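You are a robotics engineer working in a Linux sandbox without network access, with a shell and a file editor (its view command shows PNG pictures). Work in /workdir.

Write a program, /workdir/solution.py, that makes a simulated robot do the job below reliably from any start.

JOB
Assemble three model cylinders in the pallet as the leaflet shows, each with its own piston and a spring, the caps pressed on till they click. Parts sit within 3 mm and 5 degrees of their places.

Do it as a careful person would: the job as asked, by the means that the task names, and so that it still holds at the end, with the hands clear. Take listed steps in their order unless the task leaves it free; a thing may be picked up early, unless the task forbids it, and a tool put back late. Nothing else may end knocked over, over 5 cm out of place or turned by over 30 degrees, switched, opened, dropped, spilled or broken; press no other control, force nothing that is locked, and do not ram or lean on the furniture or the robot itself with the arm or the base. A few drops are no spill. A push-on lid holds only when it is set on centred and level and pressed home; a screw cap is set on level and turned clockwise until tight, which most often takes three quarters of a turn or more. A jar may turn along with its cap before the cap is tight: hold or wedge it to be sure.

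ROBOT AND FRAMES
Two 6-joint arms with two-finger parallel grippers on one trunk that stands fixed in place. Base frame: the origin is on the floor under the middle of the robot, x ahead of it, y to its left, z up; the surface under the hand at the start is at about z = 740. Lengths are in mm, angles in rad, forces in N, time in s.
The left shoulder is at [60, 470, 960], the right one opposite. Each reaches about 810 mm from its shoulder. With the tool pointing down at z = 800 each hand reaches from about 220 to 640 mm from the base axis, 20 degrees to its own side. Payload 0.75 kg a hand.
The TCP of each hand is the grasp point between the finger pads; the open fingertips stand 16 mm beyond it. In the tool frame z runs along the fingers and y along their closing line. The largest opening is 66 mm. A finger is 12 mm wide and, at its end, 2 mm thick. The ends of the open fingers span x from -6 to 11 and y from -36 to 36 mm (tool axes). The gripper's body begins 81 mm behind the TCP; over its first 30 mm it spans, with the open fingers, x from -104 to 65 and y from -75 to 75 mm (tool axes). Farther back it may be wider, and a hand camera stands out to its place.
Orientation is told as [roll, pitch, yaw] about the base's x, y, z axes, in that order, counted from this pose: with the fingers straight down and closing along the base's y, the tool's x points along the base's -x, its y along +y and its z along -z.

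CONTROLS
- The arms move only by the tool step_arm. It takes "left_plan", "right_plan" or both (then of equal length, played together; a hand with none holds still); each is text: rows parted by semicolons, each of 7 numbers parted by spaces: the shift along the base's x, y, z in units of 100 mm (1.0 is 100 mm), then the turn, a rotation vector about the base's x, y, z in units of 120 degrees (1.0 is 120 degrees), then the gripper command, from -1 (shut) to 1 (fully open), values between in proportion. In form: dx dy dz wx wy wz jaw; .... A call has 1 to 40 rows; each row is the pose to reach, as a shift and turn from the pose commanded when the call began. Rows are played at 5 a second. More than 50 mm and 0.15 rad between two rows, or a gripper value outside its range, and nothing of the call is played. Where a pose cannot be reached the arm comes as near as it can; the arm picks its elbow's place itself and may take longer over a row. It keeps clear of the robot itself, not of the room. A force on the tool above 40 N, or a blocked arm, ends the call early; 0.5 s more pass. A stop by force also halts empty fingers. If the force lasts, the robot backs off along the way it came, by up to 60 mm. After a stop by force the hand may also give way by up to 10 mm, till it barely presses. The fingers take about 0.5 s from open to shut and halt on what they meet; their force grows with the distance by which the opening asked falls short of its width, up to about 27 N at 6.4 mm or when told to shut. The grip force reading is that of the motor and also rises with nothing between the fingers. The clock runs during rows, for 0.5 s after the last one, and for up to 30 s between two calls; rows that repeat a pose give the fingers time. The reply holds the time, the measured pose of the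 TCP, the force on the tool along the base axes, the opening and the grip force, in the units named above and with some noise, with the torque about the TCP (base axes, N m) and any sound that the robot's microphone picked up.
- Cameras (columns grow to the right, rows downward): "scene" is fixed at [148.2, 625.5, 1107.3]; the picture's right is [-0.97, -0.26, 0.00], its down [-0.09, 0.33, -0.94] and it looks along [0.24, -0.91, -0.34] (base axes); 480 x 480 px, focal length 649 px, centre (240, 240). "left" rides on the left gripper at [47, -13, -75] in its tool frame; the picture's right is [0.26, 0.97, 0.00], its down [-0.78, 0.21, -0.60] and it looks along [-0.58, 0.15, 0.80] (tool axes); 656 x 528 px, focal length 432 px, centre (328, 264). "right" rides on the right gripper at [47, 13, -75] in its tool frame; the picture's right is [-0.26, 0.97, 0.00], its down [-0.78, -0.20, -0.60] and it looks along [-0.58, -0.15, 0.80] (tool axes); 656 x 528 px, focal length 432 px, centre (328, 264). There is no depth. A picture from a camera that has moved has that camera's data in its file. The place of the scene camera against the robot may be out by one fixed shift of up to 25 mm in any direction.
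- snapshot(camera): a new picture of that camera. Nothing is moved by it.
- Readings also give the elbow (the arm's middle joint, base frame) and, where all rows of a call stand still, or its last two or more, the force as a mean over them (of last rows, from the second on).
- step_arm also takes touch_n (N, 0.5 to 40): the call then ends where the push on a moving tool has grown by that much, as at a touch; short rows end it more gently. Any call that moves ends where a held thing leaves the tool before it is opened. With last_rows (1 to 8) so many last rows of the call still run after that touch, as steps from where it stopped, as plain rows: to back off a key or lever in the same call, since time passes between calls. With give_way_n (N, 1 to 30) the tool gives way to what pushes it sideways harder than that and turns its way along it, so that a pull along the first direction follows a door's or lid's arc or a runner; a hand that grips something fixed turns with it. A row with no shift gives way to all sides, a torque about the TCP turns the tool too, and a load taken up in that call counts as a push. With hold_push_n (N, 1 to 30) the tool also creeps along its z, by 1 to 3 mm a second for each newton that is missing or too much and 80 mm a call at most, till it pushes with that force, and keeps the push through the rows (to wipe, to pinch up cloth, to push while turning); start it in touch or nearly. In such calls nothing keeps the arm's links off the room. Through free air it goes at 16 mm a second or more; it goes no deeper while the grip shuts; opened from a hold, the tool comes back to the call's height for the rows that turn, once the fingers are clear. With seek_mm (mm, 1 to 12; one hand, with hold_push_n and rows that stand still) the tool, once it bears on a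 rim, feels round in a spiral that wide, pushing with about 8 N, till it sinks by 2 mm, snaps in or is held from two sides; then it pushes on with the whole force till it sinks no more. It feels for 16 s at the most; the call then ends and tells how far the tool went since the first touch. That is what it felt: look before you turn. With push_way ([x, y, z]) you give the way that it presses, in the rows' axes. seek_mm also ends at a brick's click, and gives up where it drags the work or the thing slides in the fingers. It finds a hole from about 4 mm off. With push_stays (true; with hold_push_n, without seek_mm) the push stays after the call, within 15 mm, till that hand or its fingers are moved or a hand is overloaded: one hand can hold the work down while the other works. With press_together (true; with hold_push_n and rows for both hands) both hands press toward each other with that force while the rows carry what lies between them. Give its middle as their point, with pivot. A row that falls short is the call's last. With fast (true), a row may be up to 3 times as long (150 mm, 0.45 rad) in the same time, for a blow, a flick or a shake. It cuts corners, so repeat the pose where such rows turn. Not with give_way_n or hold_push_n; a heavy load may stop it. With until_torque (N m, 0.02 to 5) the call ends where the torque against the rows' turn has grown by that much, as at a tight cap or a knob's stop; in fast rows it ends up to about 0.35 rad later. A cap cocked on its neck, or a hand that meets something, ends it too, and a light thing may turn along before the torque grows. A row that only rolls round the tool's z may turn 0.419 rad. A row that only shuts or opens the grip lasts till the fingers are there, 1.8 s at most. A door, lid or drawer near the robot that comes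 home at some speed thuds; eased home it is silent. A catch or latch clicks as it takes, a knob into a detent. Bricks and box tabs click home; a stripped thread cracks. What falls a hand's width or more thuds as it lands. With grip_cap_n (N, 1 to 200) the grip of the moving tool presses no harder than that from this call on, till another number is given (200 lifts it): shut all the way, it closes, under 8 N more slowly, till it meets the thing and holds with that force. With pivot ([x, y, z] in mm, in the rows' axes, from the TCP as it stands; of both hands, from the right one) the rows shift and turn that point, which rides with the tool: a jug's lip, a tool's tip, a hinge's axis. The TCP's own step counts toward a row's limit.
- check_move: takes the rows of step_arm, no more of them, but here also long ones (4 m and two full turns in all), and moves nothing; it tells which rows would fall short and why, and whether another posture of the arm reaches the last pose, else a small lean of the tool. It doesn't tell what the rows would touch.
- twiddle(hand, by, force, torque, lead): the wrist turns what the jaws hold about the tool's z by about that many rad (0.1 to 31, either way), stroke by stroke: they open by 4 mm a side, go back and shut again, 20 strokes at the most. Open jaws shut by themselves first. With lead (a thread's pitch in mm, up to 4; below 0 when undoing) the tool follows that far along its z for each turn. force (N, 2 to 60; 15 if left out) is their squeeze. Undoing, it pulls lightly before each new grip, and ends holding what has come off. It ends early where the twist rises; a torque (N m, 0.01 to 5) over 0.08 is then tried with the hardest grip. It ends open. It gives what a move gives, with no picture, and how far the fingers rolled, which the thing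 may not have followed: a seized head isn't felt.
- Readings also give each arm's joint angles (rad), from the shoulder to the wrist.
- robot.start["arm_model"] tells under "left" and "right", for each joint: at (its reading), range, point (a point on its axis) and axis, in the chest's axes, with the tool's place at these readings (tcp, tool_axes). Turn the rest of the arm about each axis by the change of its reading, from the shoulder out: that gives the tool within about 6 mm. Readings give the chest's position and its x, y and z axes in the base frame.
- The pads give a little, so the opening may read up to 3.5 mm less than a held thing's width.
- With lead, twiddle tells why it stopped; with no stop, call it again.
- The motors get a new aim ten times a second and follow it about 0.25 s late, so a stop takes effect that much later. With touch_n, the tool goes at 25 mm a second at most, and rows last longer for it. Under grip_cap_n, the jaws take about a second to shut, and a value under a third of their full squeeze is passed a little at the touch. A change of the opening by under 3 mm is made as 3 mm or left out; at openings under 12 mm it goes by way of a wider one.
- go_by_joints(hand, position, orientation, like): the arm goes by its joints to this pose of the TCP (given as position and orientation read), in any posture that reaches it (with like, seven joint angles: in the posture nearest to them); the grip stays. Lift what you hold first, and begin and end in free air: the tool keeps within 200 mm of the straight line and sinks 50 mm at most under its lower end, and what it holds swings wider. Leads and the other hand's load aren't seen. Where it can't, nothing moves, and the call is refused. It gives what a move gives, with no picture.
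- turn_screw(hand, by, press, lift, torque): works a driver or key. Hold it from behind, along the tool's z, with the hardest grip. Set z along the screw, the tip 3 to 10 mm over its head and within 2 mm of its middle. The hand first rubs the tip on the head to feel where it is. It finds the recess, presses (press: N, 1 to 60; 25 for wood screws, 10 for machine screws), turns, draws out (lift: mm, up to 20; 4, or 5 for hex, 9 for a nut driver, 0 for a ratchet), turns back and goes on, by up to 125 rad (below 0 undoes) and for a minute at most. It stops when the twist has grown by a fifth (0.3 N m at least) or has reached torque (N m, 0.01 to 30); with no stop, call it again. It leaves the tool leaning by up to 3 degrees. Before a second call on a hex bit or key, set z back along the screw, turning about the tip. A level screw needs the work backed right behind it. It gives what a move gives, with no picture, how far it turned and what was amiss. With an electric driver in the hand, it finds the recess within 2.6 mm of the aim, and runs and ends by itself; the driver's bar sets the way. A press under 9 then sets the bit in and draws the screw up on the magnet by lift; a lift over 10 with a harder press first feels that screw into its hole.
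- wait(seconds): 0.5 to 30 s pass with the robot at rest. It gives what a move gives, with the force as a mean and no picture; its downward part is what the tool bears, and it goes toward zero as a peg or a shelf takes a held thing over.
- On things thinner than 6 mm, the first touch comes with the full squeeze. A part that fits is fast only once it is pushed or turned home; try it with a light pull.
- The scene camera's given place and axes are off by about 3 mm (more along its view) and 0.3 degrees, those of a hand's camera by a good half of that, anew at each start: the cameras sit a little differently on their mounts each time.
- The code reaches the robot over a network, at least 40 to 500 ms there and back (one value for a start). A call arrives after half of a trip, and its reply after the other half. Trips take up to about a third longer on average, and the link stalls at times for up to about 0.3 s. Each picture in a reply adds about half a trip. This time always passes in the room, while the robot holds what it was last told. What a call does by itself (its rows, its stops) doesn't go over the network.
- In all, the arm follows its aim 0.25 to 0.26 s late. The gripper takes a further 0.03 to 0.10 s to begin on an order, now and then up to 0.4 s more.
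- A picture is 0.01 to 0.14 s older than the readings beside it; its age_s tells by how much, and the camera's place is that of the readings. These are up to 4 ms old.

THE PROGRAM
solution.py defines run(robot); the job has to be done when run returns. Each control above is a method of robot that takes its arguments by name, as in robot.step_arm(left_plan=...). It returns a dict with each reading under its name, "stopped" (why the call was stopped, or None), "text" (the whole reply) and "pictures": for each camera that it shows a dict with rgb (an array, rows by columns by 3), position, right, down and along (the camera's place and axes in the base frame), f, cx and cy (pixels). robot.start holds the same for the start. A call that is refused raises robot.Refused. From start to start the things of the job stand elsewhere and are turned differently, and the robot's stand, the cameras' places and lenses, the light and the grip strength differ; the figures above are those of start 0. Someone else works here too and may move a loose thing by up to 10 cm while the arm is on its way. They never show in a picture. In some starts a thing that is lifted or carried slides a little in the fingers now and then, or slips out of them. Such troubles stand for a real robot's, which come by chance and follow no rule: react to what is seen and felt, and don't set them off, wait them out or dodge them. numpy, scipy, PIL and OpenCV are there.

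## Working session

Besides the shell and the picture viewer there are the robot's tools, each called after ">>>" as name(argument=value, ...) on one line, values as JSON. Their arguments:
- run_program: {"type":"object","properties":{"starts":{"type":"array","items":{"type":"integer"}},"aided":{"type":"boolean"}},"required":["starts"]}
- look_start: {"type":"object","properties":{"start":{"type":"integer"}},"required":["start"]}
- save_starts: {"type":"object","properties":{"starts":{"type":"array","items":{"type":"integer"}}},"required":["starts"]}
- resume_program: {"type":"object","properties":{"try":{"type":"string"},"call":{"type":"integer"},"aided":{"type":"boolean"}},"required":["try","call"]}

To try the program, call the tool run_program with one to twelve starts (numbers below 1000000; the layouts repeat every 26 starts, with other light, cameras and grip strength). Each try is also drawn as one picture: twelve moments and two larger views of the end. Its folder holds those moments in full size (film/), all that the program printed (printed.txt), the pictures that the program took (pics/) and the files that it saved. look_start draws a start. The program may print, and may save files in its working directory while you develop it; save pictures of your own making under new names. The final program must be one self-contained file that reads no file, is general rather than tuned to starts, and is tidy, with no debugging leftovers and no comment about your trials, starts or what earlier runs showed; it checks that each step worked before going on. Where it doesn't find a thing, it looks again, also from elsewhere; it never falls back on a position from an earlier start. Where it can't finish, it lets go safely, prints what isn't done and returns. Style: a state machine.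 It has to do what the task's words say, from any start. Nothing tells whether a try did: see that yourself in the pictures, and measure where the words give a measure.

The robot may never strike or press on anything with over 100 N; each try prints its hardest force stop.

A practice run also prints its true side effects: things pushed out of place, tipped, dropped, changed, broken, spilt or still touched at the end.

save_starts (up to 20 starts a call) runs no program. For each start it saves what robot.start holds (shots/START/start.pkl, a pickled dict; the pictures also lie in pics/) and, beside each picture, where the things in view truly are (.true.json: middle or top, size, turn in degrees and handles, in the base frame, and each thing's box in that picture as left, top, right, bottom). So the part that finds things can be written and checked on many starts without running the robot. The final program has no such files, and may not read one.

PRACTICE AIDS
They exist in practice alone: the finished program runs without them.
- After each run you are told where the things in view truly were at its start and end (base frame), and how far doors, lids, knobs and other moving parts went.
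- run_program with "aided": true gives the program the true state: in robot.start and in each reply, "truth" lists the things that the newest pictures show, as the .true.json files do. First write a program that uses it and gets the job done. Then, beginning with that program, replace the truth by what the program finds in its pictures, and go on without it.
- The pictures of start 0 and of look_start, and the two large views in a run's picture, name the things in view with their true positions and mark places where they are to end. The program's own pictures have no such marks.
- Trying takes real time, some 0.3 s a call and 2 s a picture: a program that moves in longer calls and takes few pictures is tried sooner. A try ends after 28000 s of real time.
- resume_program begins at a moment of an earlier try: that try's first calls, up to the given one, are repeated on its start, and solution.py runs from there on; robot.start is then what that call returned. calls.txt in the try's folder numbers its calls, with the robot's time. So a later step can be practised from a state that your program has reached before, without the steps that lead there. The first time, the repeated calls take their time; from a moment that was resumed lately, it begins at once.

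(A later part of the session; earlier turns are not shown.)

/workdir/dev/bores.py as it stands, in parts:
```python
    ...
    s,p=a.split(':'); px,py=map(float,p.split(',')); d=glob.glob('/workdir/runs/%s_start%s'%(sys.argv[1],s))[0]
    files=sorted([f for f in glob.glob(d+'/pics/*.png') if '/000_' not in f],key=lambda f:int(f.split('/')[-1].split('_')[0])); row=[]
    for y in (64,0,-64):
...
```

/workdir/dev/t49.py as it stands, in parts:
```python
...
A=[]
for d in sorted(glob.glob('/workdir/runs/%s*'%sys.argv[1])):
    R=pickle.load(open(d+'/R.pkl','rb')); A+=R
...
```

```bash
cd /workdir && sed -n 1,400p src/e_job.py
```

```text
# ---------------------------------------------------------------- the job

CARRY = 803.0                           # whatever hangs lowest on a hand travels at this height
LANE = np.array([-80.0, 0.0, 46.0])     # parts are carried this low along the pallet's front
# Leans of the fingers against a part's axis: those with which it can be fitted, and all others.
LEANS = list(np.radians([10, 5, 15, 20, 0, 24, 28]))
STEEP = sorted(np.radians([*range(-175, 0, 5), *range(35, 181, 5)]), key=lambda lean: abs(lean - 0.33))
SWINGS = np.radians(np.arange(-90, 91, 15))
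HELD = np.array([0.8, 0.8, 0.4, 0.015, 0.015, 0.0])      # doubt about a part just gripped
SEATED = np.array([0.3, 0.3, 0.3, 0.005, 0.005, 0.0])    # about one in its pocket or bore
PERCHED = np.array([0.8, 0.8, 1.5, 0.03, 0.03, 0.0])     # about a cap
AIMS = np.array([[0, 0, 0], [0, 0, 0], [-1, 0, 0], [1, 0, 0], [0, 1, 0], [0, -1, 0]])
PATIENCE, MOST_SETBACKS = 8, 31         # setbacks with one part: between surveys, and in all

# For each kind: how far below its top the fingertips grip, the width there, from what slant
# (degrees) and height it rocks back upright, and the score from which it is plainly seen in its
# place; then the height of its foot over its host's: at the mouth, once it has entered, when let
# go, and at home.
Handling = namedtuple("Handling", "bite width rocks drop plain mouth entered release home")
HANDLING = {"body": Handling(12.0, 40.0, 46, 20, 0.5, 24.0, 22.0, 13.5, 15.0),
            "piston": Handling(7.0, 8.0, 38, 20, 0.25, 21.0, 18.8, 13.5, 2.0),
            "spring": Handling(6.0, 15.8, 21, 16, 0.68, 21.0, 18.8, 13.5, 5.0),
            "cap": Handling(3.5, 40.0, 72, 60, 0.6, 25.0, 24.8, 24.8, 21.0)}
CAP_ON_SPRING = 24.0


class Unfinished(Exception):
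    """The present step cannot be done."""


def handling(part):
    return HANDLING[part.shape.kind]


def pointing(point, target, heading, lean):
    """The tool's pose that has a point of the tool at target."""
    axes = tool_axes(heading, lean)
    return frame(target - axes @ point, axes)


def placing(held, foot, heading):
    """The tool's pose that stands a part, held so in the tool frame, upright at foot."""
    axes = tool_axes(heading, 0)
    axis = axes @ held[:3, 2]
    axes = turn(unit(np.cross(axis, UP)) * np.arccos(np.clip(axis[2], -1, 1))) @ axes
    return frame(foot - axes @ held[:3, 3], axes)


def lean_in(held):
    """The fingers' lean against the axis of a part that is held so."""
    return np.arctan2(-held[0, 2], -held[2, 2])


class Job:
    """The state machine: each state is a method that returns the next one.

    To begin:            survey > find_pallet > choose
    For each part:       plan > approach > pick > lift > bring > align > insert > release > verify > choose
    A cap, once set on:  verify > press > verify
    A part not there:    miss > hunt > examine > plan
    A part hemmed in:    plan > nudge > miss
    A useless grip:      put_aside > set_down > plan
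    A stop or a slip:    recover > bring, verify or plan
    Too many setbacks:   give_up > set_down > choose
    To end:              choose > finish > report
    """

    def __init__(self, robot):
        self.bench = bench = Bench()
        self.arms = {side: Arm(side, robot, bench) for side in SIDES}
        self.hosts = {part: bench.pallet for part in bench.bodies}
        for parts in (bench.pistons, bench.springs, bench.caps):
            self.hosts.update(zip(parts, bench.bodies))
        self.done, self.failed = [], {}
        self.part = self.lean = self.spin = self.heading = self.opening = None
        self.takers = None      # if the part is to be put down: the arms that must then reach it
        self.taken_at = None    # the tool's pose when it gripped the part
        self.search = []        # where a missing part is yet to be sought
        self.floor = None       # the height that it is taken to lie at, if not on the ground
        self.inserted = False   # whether it was led into its place, rather than lost over it
        self.muddled = True     # whether all has to be surveyed before the next grip
        self.nudged = False     # whether the last try at it was a push instead of a grip
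        self.arm = self.arms["left"]
        self.setbacks = self.misses = self.presses = self.clicks = 0

    def run(self):
        state = self.survey
        while state is not None:
            try:
                state = state()
            except Interrupted:
                self.setbacks += 1
                state = self.recover if self.setbacks < 2 * MOST_SETBACKS else self.finish
            except Unfinished as reason:
                self.failed.setdefault(self.part, str(reason))
                state = self.give_up

    def setback(self, reason, count=1):
        """Counts a failed try at the part. Several call for a new survey; too many end the tries."""
        self.muddled |= self.setbacks % PATIENCE + count >= PATIENCE
        self.setbacks += count
        if self.setbacks > MOST_SETBACKS and self.part not in self.failed:
            raise Unfinished(reason)

    # ------------------------------------------------------------ moves

    def make_way(self, arm):
        for other in self.arms.values():
            if other is not arm:
                self.park(other)

    def fly(self, arm, pose):
        """Takes the hand over everything on the table to a pose."""
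        self.make_way(arm)
        self.go_over(arm, pose)

    def park(self, arm):
        pose = frame([350, 0.92 * arm.shoulder[1], 930], tool_axes(0, 0))
        if np.linalg.norm(arm.goal[:3, 3] - pose[:3, 3]) > 40:
            self.go_over(arm, pose)

    def cleared(self, arm, pose, height):
        """The pose, raised if need be so that all on the hand is at least at this height."""
        hanging = np.vstack([TIP, HAND] + [carry(thing.local, hull) for thing in self.bench.things
                                           if thing.holder is arm for hull in thing.shape.hulls])
        return raised(pose, max(0, height - carry(pose, hanging)[:, 2].min()))

    def go_over(self, arm, pose):
        stops = [pose]
        if np.linalg.norm((twist_between(arm.goal, pose) * METRIC)[[0, 1, 3, 4, 5]]) > 15:
            first, last = (self.cleared(arm, end, CARRY) for end in (arm.goal, pose))
            stops = [*([first] if first[2, 3] > arm.goal[2, 3] + 3 else []), *arm.detour(first, last),
                     *([last] if last[2, 3] > pose[2, 3] + 3 else []), pose]
        arm.travel(*stops)

    def go_round(self, arm, pose):
        """Carries the part to a pose over the pallet without passing over the other cylinders."""
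        pallet, held = self.bench.pallet, self.part.local
        start, end = (carry_back(pallet.pose(), (tool @ held)[:3, 3]) for tool in (arm.goal, pose))
        corner = np.clip(start[1], -pallet.shape.half[1], pallet.shape.half[1])
        lane = [self.cleared(arm, placing(held, carry(pallet.pose(), LANE + [0, y, 0]), self.heading), TABLE + LANE[2])
                for y in (corner, end[1])]
        if (np.abs(start[:2]) < pallet.shape.half).all() or not all(arm.reaches(stop, 0.3) for stop in lane):
            self.go_over(arm, pose)
        else:
            first = self.cleared(arm, arm.goal, TABLE + LANE[2])
            arm.travel(first, *arm.detour(first, lane[0]), *lane, pose)

    def inspect(self, arms, point, distance, swing=0.0):
        """Looks between the fingertips at a point this far off, with the first arm that can."""
        for lean, arm in product(np.radians([0, 10, 20, 30, -15, -30]), arms):
            eye = arm.mount[:3, 3]
            heading = arm.bearing(point) + swing * np.sign(arm.shoulder[1])
            pose = pointing(eye + distance * unit(TIP - eye), point, heading, lean)
            if (pose[0, 3] > 265 + 90 * min(lean, 0) and arm.reaches(pose, 0.35)
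                    and (distance > 200 or self.bench.room(pose, WIDE, []) > 4)):
                arm.opening = WIDE
                self.fly(arm, pose)
                return arm, *self.bench.look(arm)
        return None, None, set()

    def let_go(self, opening=None):
        """Opens just enough to clear the part (higher up, if the fingers jam) and draws back."""
        arm, opening = self.arm, opening or handling(self.part).width + 6
        for _ in range(3):
            arm.grip(opening)
            if arm.gap > opening - 1.5:
                break
            arm.grip(opening - 4)
            arm.ease(raised(arm.goal, 3))
        self.bench.views = []
        self.draw_back()

    def draw_back(self):
        arm = self.arm
        arm.travel(raised(arm.goal, 22), stride=10)
        arm.opening = WIDE
        arm.travel(shifted(arm.goal, arm.goal[:3, :3] @ [5, 0, -20]))

    def holds(self):
        return abs(self.arm.gap + 1.3 - handling(self.part).width) < 3.0

    def sees_held(self, picture):
        """Measures anew how the part sits in the fingers, between which it can slide and pivot."""
        axes = self.arm.pose()[:3, :3]
        shifts = grid(10, 0.7)[:, [0, 2, 1]] @ axes.T
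        turns = np.outer(np.radians(np.arange(-35, 36, 5)), axes[:, 1])
        return self.bench.reconsider(picture, self.arm, self.part, shifts, turns) > SEEN

    # ------------------------------------------------------------ plans

    def nearest(self, point):
        return sorted(self.arms.values(), key=lambda arm: np.linalg.norm(arm.shoulder - point))

    def loose_parts(self):
        return [part for part in self.hosts if part not in self.done and part.holder is None]

    def seat(self, height):
        """The point on the axis of the part's place, this high over its host's foot."""
        shape = self.part.shape
        y = self.bench.pockets[shape.colour] if shape.kind == "body" else 0
        return carry(self.hosts[self.part].pose(), [0, y, 0]) + UP * height

    def height(self):
        return (self.part.place() - self.seat(0))[2]

    def easiest(self, arm, poses, opening, skipped, bend, margin=1.0):
        """The key of the pose that is in reach and leaves the hand most room, or None."""
        options = []
        for key, pose in poses.items():
            heading = np.arctan2(-pose[0, 1], pose[1, 1])
            swing = (heading - arm.bearing(pose[:3, 3]) + np.pi) % (2 * np.pi) - np.pi
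            if abs(swing) < 1.75 and pose[0, 3] > 220 and slant(pose) > 125:
                room = self.bench.room(pose, opening, skipped) - 12 * abs(pose[2, 1])
                if room > margin:
                    options.append((abs(swing) + 0.2 * abs(heading) + 3 * abs(pose[2, 1])
                                    + 0.06 * max(0, 6 - room) ** 2, key))
        return next((key for _, key in sorted(options)
                     if arm.reaches(poses[key], bend) and arm.reaches(raised(poses[key], 50), bend)), None)

    def gripping(self, spin, lean):
        """The tool's pose that grips the part, and how far it had to rise to clear the ground.

        Spin and lean count in the part's frame, as if it stood upright.
        """
        part, how = self.part, handling(self.part)
        pad = TIP - [0, 0, 1.0 if abs(lean) < 0.55 else 3.0]
        pose = part.pose() @ pointing(pad, UP * (part.shape.height - how.bite + 1), spin, lean)
        corners = carry(pose, [TIP + [x, y * (how.width / 2 + 8.5), 0] for x in (-3.5, 3.5) for y in (-1, 1)])
        rise = max(0.0, self.bench.ground(part.middle()[None])[0] + 0.7 - corners[:, 2].min())
        return raised(pose, rise), rise

    def pick_spin(self, arm, lean, opening, bend, margin):
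        pose = self.part.pose()
        ahead = (unit((pose[:3, 3] - arm.shoulder) * [1, 1, 0]) + 20 * UP * (slant(pose) > 3)) @ pose[:3, :3]
        grips = {spin: self.gripping(spin, lean)
                 for spin in np.arctan2(ahead[1], ahead[0]) + np.radians(np.arange(0, 360, 15))}
        return self.easiest(arm, {spin: tool for spin, (tool, rise) in grips.items() if rise < 3},
                            opening, [self.part], bend, margin)

    def place_heading(self, arm, held, bend):
        foot = self.seat(handling(self.part).release)
        return self.easiest(arm, {heading: placing(held, foot, heading) for heading in arm.bearing(foot) + SWINGS},
                            handling(self.part).width + 6, [self.part, self.hosts[self.part]], bend)

    def route(self, leans, margin, fitting):
        """An arm, lean and opening with which the part can be picked, and fitted if that is asked."""
        part, pose = self.part, self.part.pose()
        ends = part.shape.ends if slant(pose) > 60 else [frame()]
        for opening, lean, end in product(handling(part).width + np.array([12, 6]), leans, ends):
            part.local = pose @ end
            held = np.linalg.inv(self.gripping(0, lean)[0]) @ part.pose()
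            for arm in self.nearest(part.place()):
                if (self.pick_spin(arm, lean, opening, 0.5, margin) is not None
                        and (not fitting or self.place_heading(arm, held, 0.6) is not None)):
                    return arm, lean, opening
        part.local = pose
        return None

    def lettings(self):
        """Costs and tool poses over the origin from which the held part comes upright.

        Failing that it is laid down, turned another way each time, to be gripped better.
        """
        part, how, upright, flat = self.part, handling(self.part), [], []
        rests, spun = part.shape.rests[1:], frame(axes=turn(UP * 1.4 * (self.setbacks % 3 - 1)))
        for lean in [lean_in(part.local), *np.radians(np.arange(-85, 86, 5))]:
            tool = pointing(carry(part.local, part.shape.middle), np.zeros(3), 0, lean)
            pose = tool @ part.local
            tool = raised(tool, -pose[2, 3] - part.shape.lowest(pose[2, 2]))
            least = max(0, 10 - carry(tool, HAND)[:, 2].min(), 1 - carry(tool, [TIP, TOE])[:, 2].min())
            for fall in least + np.array([0, 14, 32]):
                if slant(pose) < how.rocks and fall < how.drop:
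                    upright.append((fall / 15 + 2 * slant(pose) / how.rocks, raised(tool, fall)))
                flat.append((fall + min(abs(slant(pose) - rests) + rests / 4), spun @ raised(tool, fall)))
        return sorted(upright, key=itemgetter(0))[:12] + sorted(flat, key=itemgetter(0))[:3]

    def setting_down(self):
        """The tool's pose that leaves the held part on a free place, as upright and low as can be."""
        part, arm, bench = self.part, self.arm, self.bench
        spots, chosen = bench.free_spots(part), []
        stretch = np.max([np.linalg.norm(spots - taker.shoulder, axis=1) for taker in self.takers], axis=0)
        for index in np.argsort(stretch):
            if len(chosen) < 14 and all(level_distance(spots[index], spots[other]) > 35 for other in chosen):
                chosen.append(index)
        options = [(cost + stretch[index] / 100 + 0.3 * abs(swing),
                    frame(spots[index], turn(UP * (arm.bearing(spots[index]) + swing))) @ tool)
                   for (cost, tool), index, swing in product(self.lettings(), chosen, SWINGS)]
        for _, pose in sorted(options, key=itemgetter(0)):
            if bench.room(pose, handling(part).width + 6, [part]) > 2 and arm.reaches(pose, 0.45):
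                return pose
        return self.taken_at

    # ------------------------------------------------------------ states: finding

    def find_tray(self, arm, tray):
        """Seeks a tray from high up, then fits it in a picture aimed at it, and returns that."""
        for x, y in ((420, 230), (420, 380), (420, 90), (540, 200), (540, 380), (340, 230)):
            point = np.array([x, y * np.sign(arm.shoulder[1]), TABLE])
            picture = self.inspect([arm], point, 360)[1]
            rough = picture and self.bench.glimpse(picture, arm, tray, point, 200)
            if rough is not None:
                arm.settle(arm.goal)
                point = np.r_[rough[:2, 3], TABLE]
                picture = self.inspect([arm], point, 280)[1]
                if picture and self.bench.find_fixture(picture, arm, tray, point, 110):
                    return picture
        raise Unfinished("the %s is not to be seen" % tray.name)

    def survey(self):
        """Finds the trays and the parts in them, and trusts nothing that was seen before."""
        bench, loose = self.bench, self.loose_parts()
        for thing in [*loose, *bench.fixtures]:
            thing.forget()
        for arm in self.arms.values():
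            arm.unlearn()
        for (colour, tray), arm in zip(bench.trays.items(), self.arms.values()):
            stock = [part for part in bench.stock[colour] if part in loose and part is not self.part]
            picture = self.find_tray(arm, tray)
            bench.take_stock(picture, arm, {tray}, tray.place(), 100, stock)
            for distance, swing in ((240, 0.5), (240, -0.5), (300, 0.9), (300, -0.9)):
                _, picture, seen = self.inspect([arm], tray.place(), distance, swing)
                if picture:
                    bench.take_stock(picture, arm, seen, tray.place(), 100, stock)
                if all(part.local is not None for part in stock):
                    break
        return self.find_pallet

    def find_pallet(self):
        """Finds the pallet, and from its marks which pocket takes which body."""
        bench = self.bench
        middle = np.mean([tray.place() for tray in bench.trays.values()], axis=0)
        for y, distance, swing in ((0, 300, 0.4), (0, 260, -0.2), (0, 340, 0.8), (0, 340, -0.6),
                                   (100, 340, 0), (-100, 340, 0)):
            point = middle + [0, y, 0]
            arm, picture, seen = self.inspect(self.nearest(point), point, distance, swing)
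            if picture and (bench.pallet in seen or bench.find_fixture(picture, arm, bench.pallet, point, 110)):
                bench.read_marks(picture, arm)
                if bench.pockets:
                    bench.centre, self.muddled = bench.pallet.place().copy(), False
                    return self.choose if self.part is None else self.plan
        raise Unfinished("the pallet and its marks are not to be seen")

    def choose(self):
        """Takes up the leaflet's next step: the bodies, then pistons, springs and caps."""
        bench = self.bench
        earlier = [None] * 3
        for parts in (bench.bodies, bench.pistons, bench.springs, bench.caps):
            ready = [part for part, before in zip(parts, earlier)
                     if part not in [*self.done, *self.failed] and before in [None, *self.done]]
            if ready:
                self.part = min(ready, key=lambda part: np.inf if part.local is None
                                else level_distance(part.place(), bench.centre))
                self.setbacks = self.misses = self.presses = 0
                self.search, self.floor, bench.views = [], None, []
                return self.plan
            earlier = parts
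        return self.finish

    def miss(self):
        """Plans where to look for a part that is not where it should be: near there first."""
        bench, part = self.bench, self.part
        self.setback("it is never where it seemed to be")
        part.forget()
        if self.muddled:
            return self.survey
        points = [fixture.place() for fixture in bench.fixtures]
        points += [bench.centre + [x, y, 0] for x in (-130, 20) for y in range(-480, 481, 160)]
        last = points[0] if part.last_place is None else np.r_[part.last_place[:2], TABLE]
        points.sort(key=lambda point: level_distance(point, last))
        mouth = self.seat(handling(part).mouth)
        on_mouth = [(mouth, swing, mouth[2] - 1) for swing in (0.7, 0) if level_distance(last, mouth) < 35]
        elsewhere = self.search or [(point, swing, None) for swing in (0, 0.8) for point in points]
        self.search = [(last, 0, None), *on_mouth, (last, 0.8, None), (last, -0.8, None), *elsewhere]
        return self.hunt

    def hunt(self):
        """Looks for the part at the next place: on the ground, or in or on the mouth that is for it."""
        bench, part = self.bench, self.part
        if not self.search:
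            self.setback("it is nowhere to be seen", 2 * PATIENCE)
            return self.miss
        point, swing, self.floor = self.search.pop(0)
        arm, picture, seen = self.inspect(self.nearest(point), point, 150 if self.floor else 250, swing)
        if picture is None:
            return self.hunt
        if self.floor:
            self.arm = arm
            self.seat_part()
            if bench.score(picture, arm, part) > handling(part).plain:
                return self.verify
            part.forget()
        bench.take_stock(picture, arm, seen, point, 140, [other for other in self.loose_parts() if other is not part])
        return self.examine if bench.find_fallen(arm, part, point, 10 if self.floor else 110, self.floor) else self.hunt

    def examine(self):
        """Looks from close by and from another side at how a part lies that may have fallen."""
        bench, part = self.bench, self.part
```

```bash
cd /workdir && cat > dev/contact.py <<'EOF'
"""contact.py RUN lo hi [width] : contact sheet of the program's pictures"""
import sys,glob,numpy as np,cv2
d=glob.glob('/workdir/runs/%s*'%sys.argv[1])[0]; lo,hi=int(sys.argv[2]),int(sys.argv[3]); W=int(sys.argv[4]) if len(sys.argv)>4 else 213
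n=lambda f:int(f.split('/')[-1].split('_')[0])
fs=sorted([f for f in glob.glob(d+'/pics/*.png') if lo<=n(f)<=hi and n(f)>0],key=n)
ims=[]
for f in fs:
    im=cv2.resize(cv2.imread(f),(W,W*528//656),interpolation=cv2.INTER_AREA); cv2.putText(im,f.split('/')[-1][:5],(2,12),0,.42,(0,255,255)); ims.append(im)
c=1500//W
while len(ims)%c: ims.append(ims[0]*0)
cv2.imwrite(sys.argv[5] if len(sys.argv)>5 else '/tmp/v/contact.png',np.vstack([np.hstack(ims[i:i+c]) for i in range(0,len(ims),c)])); print(len(fs))
EOF
python3 dev/contact.py 032_start3020 296 460 213; sed -n 400,700p src/e_job.py; for d in runs/031_* runs/032_*; do echo $d $(wc -l < $d/calls.txt); done
```

```text
49
        bench, part = self.bench, self.part
        part.forget()
        point = part.last_place
        for distance, swing in ((165, -0.6), (165, 0.9), (210, 0.3)):
            arm, picture, _ = self.inspect(self.nearest(point), point, distance, swing)
            if picture and bench.find_fallen(arm, part, point, 20, self.floor):
                return self.plan
        part.refuted += [point, point]
        return self.hunt if self.search else self.miss

    # ------------------------------------------------------------ states: fetching

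    def plan(self):
        """Chooses the grip. A part that can't be fitted with any is first stood on the table."""
        if self.muddled:
            return self.survey
        if self.part.local is None:
            return self.miss
        self.takers, route = None, self.route(LEANS, 1.0, True)
        if route is None:
            self.setback("it is out of reach")
            route = self.route(LEANS + STEEP, 1.0, False)
            if route is None and (self.nudged or slant(self.part.pose()) < 20):
                route = self.route(LEANS + STEEP, -2.5, False)
            self.nudged = route is None
            if route is None:
                return self.nudge
            self.takers = list(self.arms.values()) if route[1] in LEANS else [route[0]]
        self.arm, self.lean, self.opening = route
        return self.approach

    def nudge(self):
        """Pushes a part that the fingers can't get round into the open."""
        part, bench = self.part, self.bench
        middle, points = part.middle(), carry(part.pose(), np.vstack(part.shape.hulls))
        pushes, lowest, highest = [], points[:, 2].min() - middle[2], points[:, 2].max() - middle[2]
        for angle in np.radians(np.arange(0, 360, 30)):
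            way = turn(UP * angle)[:, 0]
            gain = min(bench.clearance(points + 24 * way + 2 * UP, [part]), middle[0] + 24 * way[0] - 215, 15)
            back = middle + way * (((points - middle) @ way).min() - 7)
            if bench.clearance(points + 8 * way + 2 * UP, [part]) > -1:
                pushes += [(rise / 2 - gain, back + rise * UP, 31 * way)
                           for rise in np.arange(0.4 * lowest, highest - 1.5, 1.5)]
        part.refuted.append(middle)
        for (_, back, push), arm in product(sorted(pushes, key=itemgetter(0)), self.nearest(middle)):
            poses = [pointing(TIP, back, arm.bearing(back) + swing, lean)
                     for swing, lean in product(SWINGS, (0, 0.45, -0.35))]
            poses = {index: pose for index, pose in enumerate(poses) if bench.room(pose, 0, []) > 0.7
                     and all(bench.room(shifted(pose, share * push), 0, [part]) > 0.7 for share in (0.3, 0.6))}
            index = self.easiest(arm, {index: shifted(pose, push) for index, pose in poses.items()}, 0, [part], 0.45)
            if index is not None:
                self.arm, arm.opening, pose = arm, 0.0, poses[index]
                self.fly(arm, raised(pose, 25))
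                arm.settle(raised(pose, 25))
                arm.ease(pose, 1.3)
                arm.travel(shifted(pose, push), stride=2.5)
                part.local, self.floor, bench.views = shifted(part.pose(), push), None, []
                self.draw_back()
                break
        return self.miss

    def find_grip(self, bend):
        for margin in (1.0, -2.5):
            self.spin = self.pick_spin(self.arm, self.lean, self.opening, bend, margin)
            if self.spin is not None:
                return True
        return False

    def approach(self):
        """Looks at the part from where the hand will come in."""
        part, arm, bench = self.part, self.arm, self.bench
        self.find_grip(0.5)
        grip = self.gripping(self.spin, self.lean)[0]
        view = shifted(grip, grip[:3, :3] @ [10, 0, -60])
        arm.opening = WIDE
        self.fly(arm, raised(view, max(0, CARRY - 10 - carry(view, TIP)[2])))
        seen = bench.look(arm)[1]
        if part not in seen and not bench.find_fallen(arm, part, part.middle(), 10, self.floor):
            part.refuted.append(part.middle())
            return self.miss
        if self.find_grip(0.35):
            return self.pick
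        self.setback("it is out of the fingers' reach")
        return self.plan

    def pick(self):
        """Grips the part across its axis."""
        part, arm, bench = self.part, self.arm, self.bench
        arm.opening = self.opening
        grip = self.gripping(self.spin, self.lean)[0]
        top = part.place()[2] - part.shape.lowest(-part.pose()[2, 2])
        way = unit(UP - grip[2, 1] * grip[:3, 1])
        above = shifted(grip, way * (top + 9 - carry(grip, TIP)[2]) / way[2])
        self.go_over(arm, above)
        arm.settle(above)
        if part not in bench.look(arm)[1] and not part.refuted:
            part.refuted.append(part.middle())
            return self.miss
        grip = self.gripping(self.spin, self.lean)[0]
        arm.ease(grip, 1.3)
        for _ in range(2):
            if np.linalg.norm(arm.pose()[:3, 3] - grip[:3, 3]) > 1.0:
                arm.settle(grip, 1.4)
        arm.grip(0)
        if not self.holds():
            part.refuted.append(part.middle())
            self.let_go(self.opening if arm.gap < self.opening - 6 else WIDE)
            return self.miss
        held = np.linalg.inv(arm.pose()) @ part.pose()
        held[1, 3] -= carry(held, UP * (part.shape.height - handling(part).bite))[1]
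        bench.put(part, arm.pose() @ held, HELD, arm)
        part.refuted, self.search, self.floor, self.taken_at, self.inserted = [], [], None, grip, False
        return self.lift

    def lift(self):
        arm = self.arm
        arm.travel(raised(arm.goal, 25), stride=10)
        if not self.holds():
            return self.recover
        self.sees_held(self.bench.look(arm)[0])
        return self.set_down if self.takers else self.bring

    def bring(self):
        """Carries the part to over its place, and looks at both."""
        part, arm, bench = self.part, self.arm, self.bench
        if not self.can_fit():
            return self.put_aside
        self.make_way(arm)
        self.go_round(arm, placing(part.local, self.seat(handling(part).mouth + 27), self.heading))
        if not self.holds():
            return self.recover
        picture, seen = bench.look(arm)
        if not self.sees_held(picture):
            return self.put_aside
        if not seen & {self.hosts[part], bench.pallet} and self.setbacks < 2 * PATIENCE:
            self.setback("the pallet is not to be seen", PATIENCE)
        return self.align

    def can_fit(self):
        """Whether the part, as it now sits in the fingers, can be put in its place."""
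        self.heading = self.place_heading(self.arm, self.part.local, 0.3)
        return not self.muddled and self.heading is not None and -5 < np.degrees(lean_in(self.part.local)) < 36

    def put_aside(self):
        """A part that can't be fitted as things are is put down, to be gripped anew."""
        self.setback("it would not stay straight in the fingers")
        self.takers = [self.arm]
        return self.set_down

    def set_down(self):
        """Stands the part on a free place, or lets it rock upright there."""
        part, arm, bench = self.part, self.arm, self.bench
        self.fly(arm, raised(self.setting_down(), 25))
        self.sees_held(bench.look(arm)[0])
        pose = self.setting_down()
        with suppress(Interrupted):     # it has met the ground early, or has slipped out just over it
            self.go_over(arm, raised(pose, 8))
            arm.settle(raised(pose, 8))
            arm.ease(raised(pose, -1), 1.3)
        ground = bench.ground(part.middle()[None])[0]
        stands = slant(part.pose()) < 6 and part.place()[2] < ground + 4
        bench.put(part, frame(np.r_[part.middle()[:2], ground]), STANDING / [15, 15, 1, 1, 1, 1])
        self.let_go()
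        bench.look(arm)
        return self.choose if part in self.failed else self.plan if stands else self.examine

    # ------------------------------------------------------------ states: fitting

    def aimed(self, height):
        """The tool's pose that has the part at this height on its axis; after misses, beside it."""
        return placing(self.part.local, self.seat(height) + 0.8 * AIMS[self.misses % len(AIMS)], self.heading)

    def align(self):
        """Brings the part to rest just over the mouth, by eye."""
        part, arm, bench = self.part, self.arm, self.bench
        if not self.can_fit():
            return self.put_aside
        hover = handling(part).mouth + 5
        self.go_over(arm, self.aimed(hover + 3))
        for attempt in range(4):
            arm.settle(self.aimed(hover))
            if not self.holds():
                return self.recover
            if not self.sees_held(bench.look(arm)[0]):
                break
            miss = twist_between(arm.pose(), self.aimed(hover))
            if np.linalg.norm(miss[:2]) < 1.1 + 0.3 * attempt and np.linalg.norm(miss[3:]) < 0.03:
                return self.insert
            if np.linalg.norm(miss * METRIC) > 12:
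                break
        self.setback("it could not be lined up")
        return self.bring

    def insert(self):
        """Lowers the part lightly into the mouth and leads it down.

        One that lands on the rim slides away from the shoulder, and is rubbed back over the mouth.
        """
        arm, how = self.arm, handling(self.part)
        outward = unit((self.seat(0) - arm.shoulder) * [1, 1, 0])
        arm.goal = self.aimed(how.mouth + 5)
        arm.travel(self.aimed(how.entered - 3), stride=1.2)
        stroke = np.clip((self.part.place() - self.seat(0)) @ outward + 1.0, 2.5, 4.5) * outward
        for share in (1.0, 0.0, 1.3):
            if self.height() > how.entered:
                arm.ease(shifted(self.aimed(how.entered - 2.5), -share * stroke), 1.4)
        if self.entered() and how.release < how.entered:
            down = placing(self.part.local, self.seat(how.release), self.heading)
            if self.part.shape.kind == "piston":    # a shake could lift its thin disc out again
                arm.travel(down, stride=1.2)
            else:
                arm.ease(down, 1.3)
        if self.entered():
            return self.release
        self.misses += 1
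        self.setback("it would not go in")
        arm.travel(self.aimed(how.mouth + 7), stride=5)
        return self.align

    def entered(self):
        return self.height() <= handling(self.part).entered and level_distance(self.part.place(), self.seat(0)) < 3.0

    def seat_part(self):
        """Takes it that the part has come to rest in its place, till a look tells better."""
        part, self.clicks = self.part, self.arm.clicks
        if part.shape.kind == "cap":
            self.bench.put(part, frame(self.seat(CAP_ON_SPRING)), PERCHED, self.hosts[part])
        else:
            self.bench.put(part, frame(self.seat(handling(part).home)), SEATED, self.hosts[part])

    def release(self):
        self.seat_part()
        self.inserted = True
        self.let_go()
        return self.verify

    def sunk(self):
        """Whether the part's top is where it can be when the part is down in its pocket or bore."""
        how, length = handling(self.part), self.part.shape.height
        off = carry(self.part.pose(), UP * length) - self.seat(how.home + length)
        return -4 < off[2] < max(2.5, how.release + 3 - how.home) and np.hypot(*off[:2]) < 4.5

    def sees_placed(self, picture, least):
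        """Whether the part shows in its place, with at least this score, or plainly on the rim."""
        part, arm, bench, how = self.part, self.arm, self.bench, handling(self.part)
        shifts = np.vstack([grid(5 if self.height() + rise > how.mouth - 5 else 1, 1.0) + UP * rise
                            for rise in np.arange(-3, how.mouth - how.home + 5, 1.5)])
        before, present = bench.remember(), bench.score(picture, arm, part)
        score = bench.reconsider(picture, arm, part, shifts, grid(0.2, 0.2))
        if score > least if self.sunk() else score > max(how.plain, PLAIN) and self.height() > how.home:
            return True
        bench.restore(before)
        return present > least

    def verify(self):
        """Looks whether the part sits in its place. One that hangs on the rim is picked again."""
        part, arm, bench = self.part, self.arm, self.bench
        how = handling(part)
        for swing, share in ((None, 1.0), (0.6, 1.0), (-0.6, 0.72 if self.inserted else 1.0)):
            picture = bench.look(arm)[0] if swing is None else self.inspect([arm], self.seat(how.mouth), 130, swing)[1]
            if picture and self.sees_placed(picture, share * how.plain):
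                break
        else:
            return self.miss
        capping = part.shape.kind == "cap"
        clicked = self.height() < how.home + 1.6 and (arm.clicks > self.clicks or self.presses > 1)
        if self.sunk() and (clicked or not capping):
            self.done.append(part)
            return self.choose
        if capping and level_distance(part.place(), self.seat(0)) < 1.5 and slant(part.pose()) < 5:
            return self.press
        self.setback("it would not sit in its place")
        bench.put(part, part.pose(), HELD)
        self.floor = self.seat(how.mouth - 1)[2]
        return self.plan

    def press(self):
        """Presses the cap home with the fingertips, harder and harder till it clicks."""
        part, arm, bench = self.part, self.arm, self.bench
        self.presses += 1
        if self.presses > 4:
            raise Unfinished("it would not click")

        def top(height):
            return self.seat(height + part.shape.height)
        for lean in np.radians([8, 12, 16, 20, 24, 28]):
            pose = pointing(TOE, top(CAP_ON_SPRING), arm.bearing(top(0)), lean)
            if arm.reaches(pose, 0.45):
                break
        arm.opening = 16.0
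        self.go_over(arm, raised(pose, 8))
        arm.settle(raised(pose, 6))
        bench.look(arm)
        arm.ease(frame(top(CAP_ON_SPRING - 1.5) - pose[:3, :3] @ TOE, pose[:3, :3]))
        bench.put(part, frame(self.seat(handling(part).home + 1)), PERCHED, self.hosts[part])
        for force in range(8, 39, 4):
            arm.push(force)
            if arm.clicks > self.clicks or arm.force > 33:
                break
        for share in (0.4, -0.1):
            arm.push(share * force)
runs/031_start3011 358
runs/031_start3012 378
runs/031_start3013 359
runs/031_start3014 353
runs/031_start3015 429
runs/031_start3016 384
runs/031_start3017 383
runs/031_start3018 362
runs/032_start3019 358
runs/032_start3020 459
runs/032_start3021 345
runs/032_start3022 331
runs/032_start3023 375
runs/032_start3024 375
runs/032_start3025 368
runs/032_start3026 367
```

View /tmp/v/contact.png

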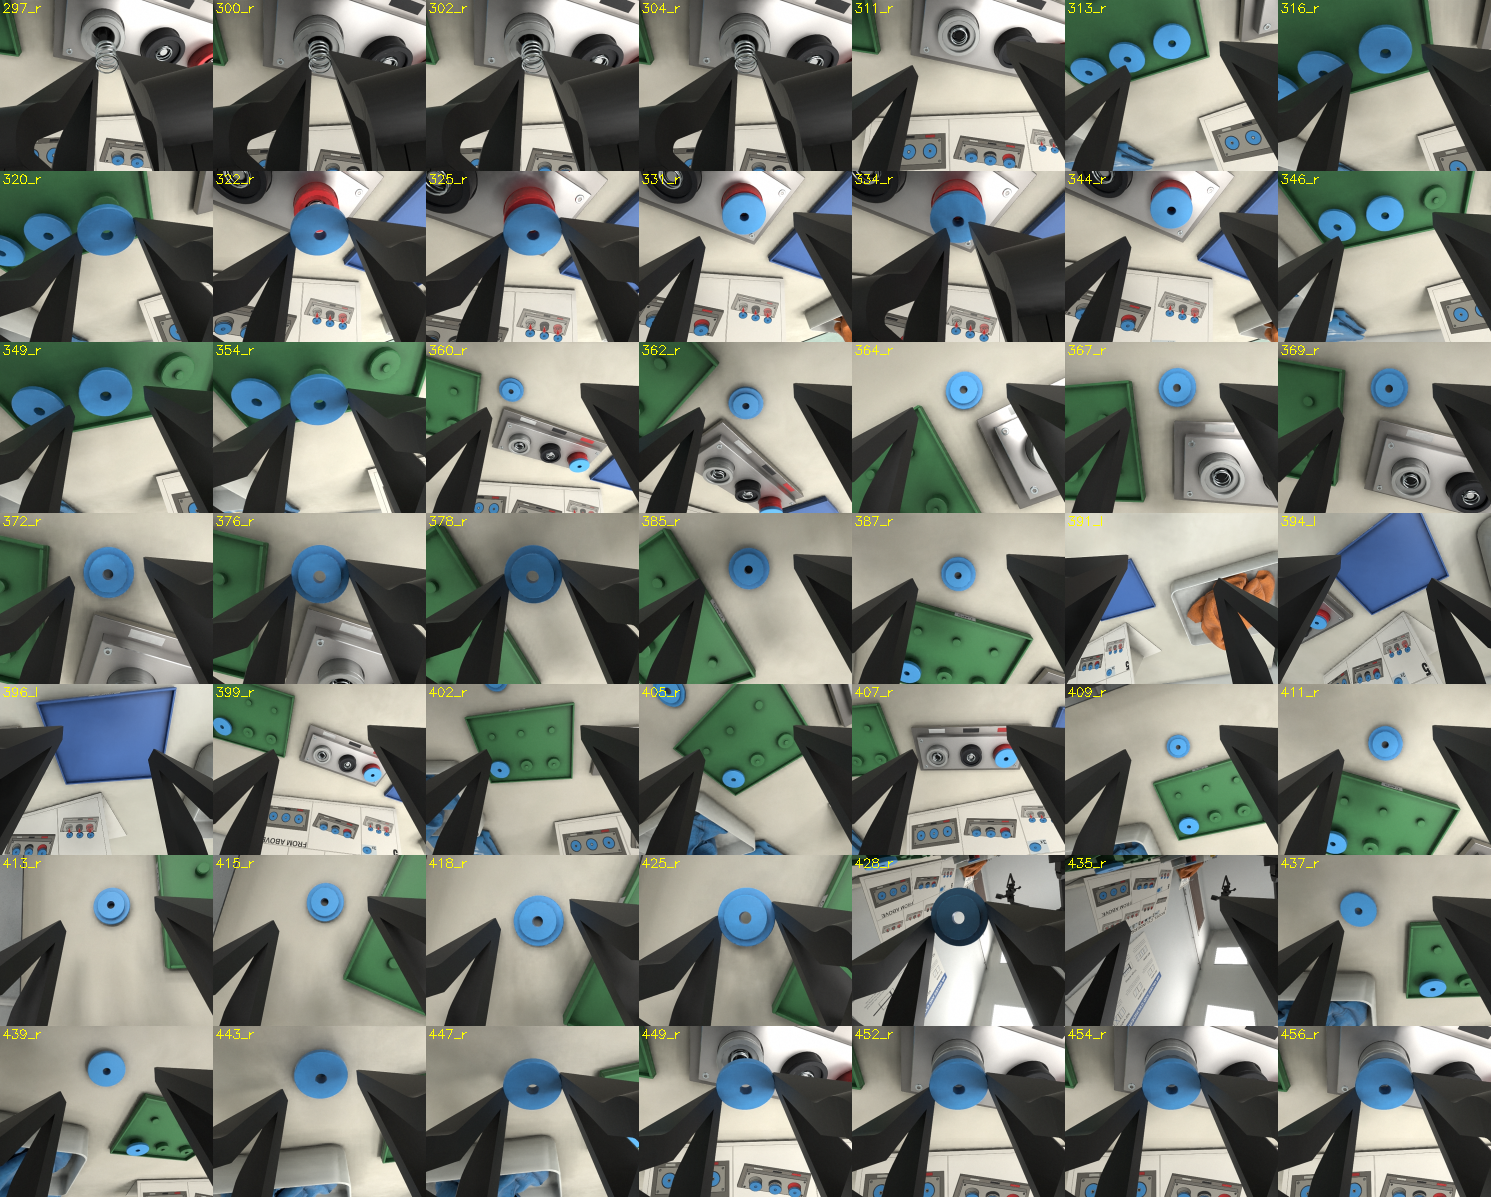

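```bash
cd /workdir && for r in 031_start3017 031_start3018 032_start3019 032_start3021 032_start3022 032_start3023 032_start3024 032_start3025 032_start3026; do python3 dev/contact.py $r 1 999 125 /tmp/v/c_${r#*start}.png; done; python3 dev/contact.py 032_start3020 1 296 125 /tmp/v/c_3020.png
```

```text
104
99
99
99
93
104
103
102
102
73
```

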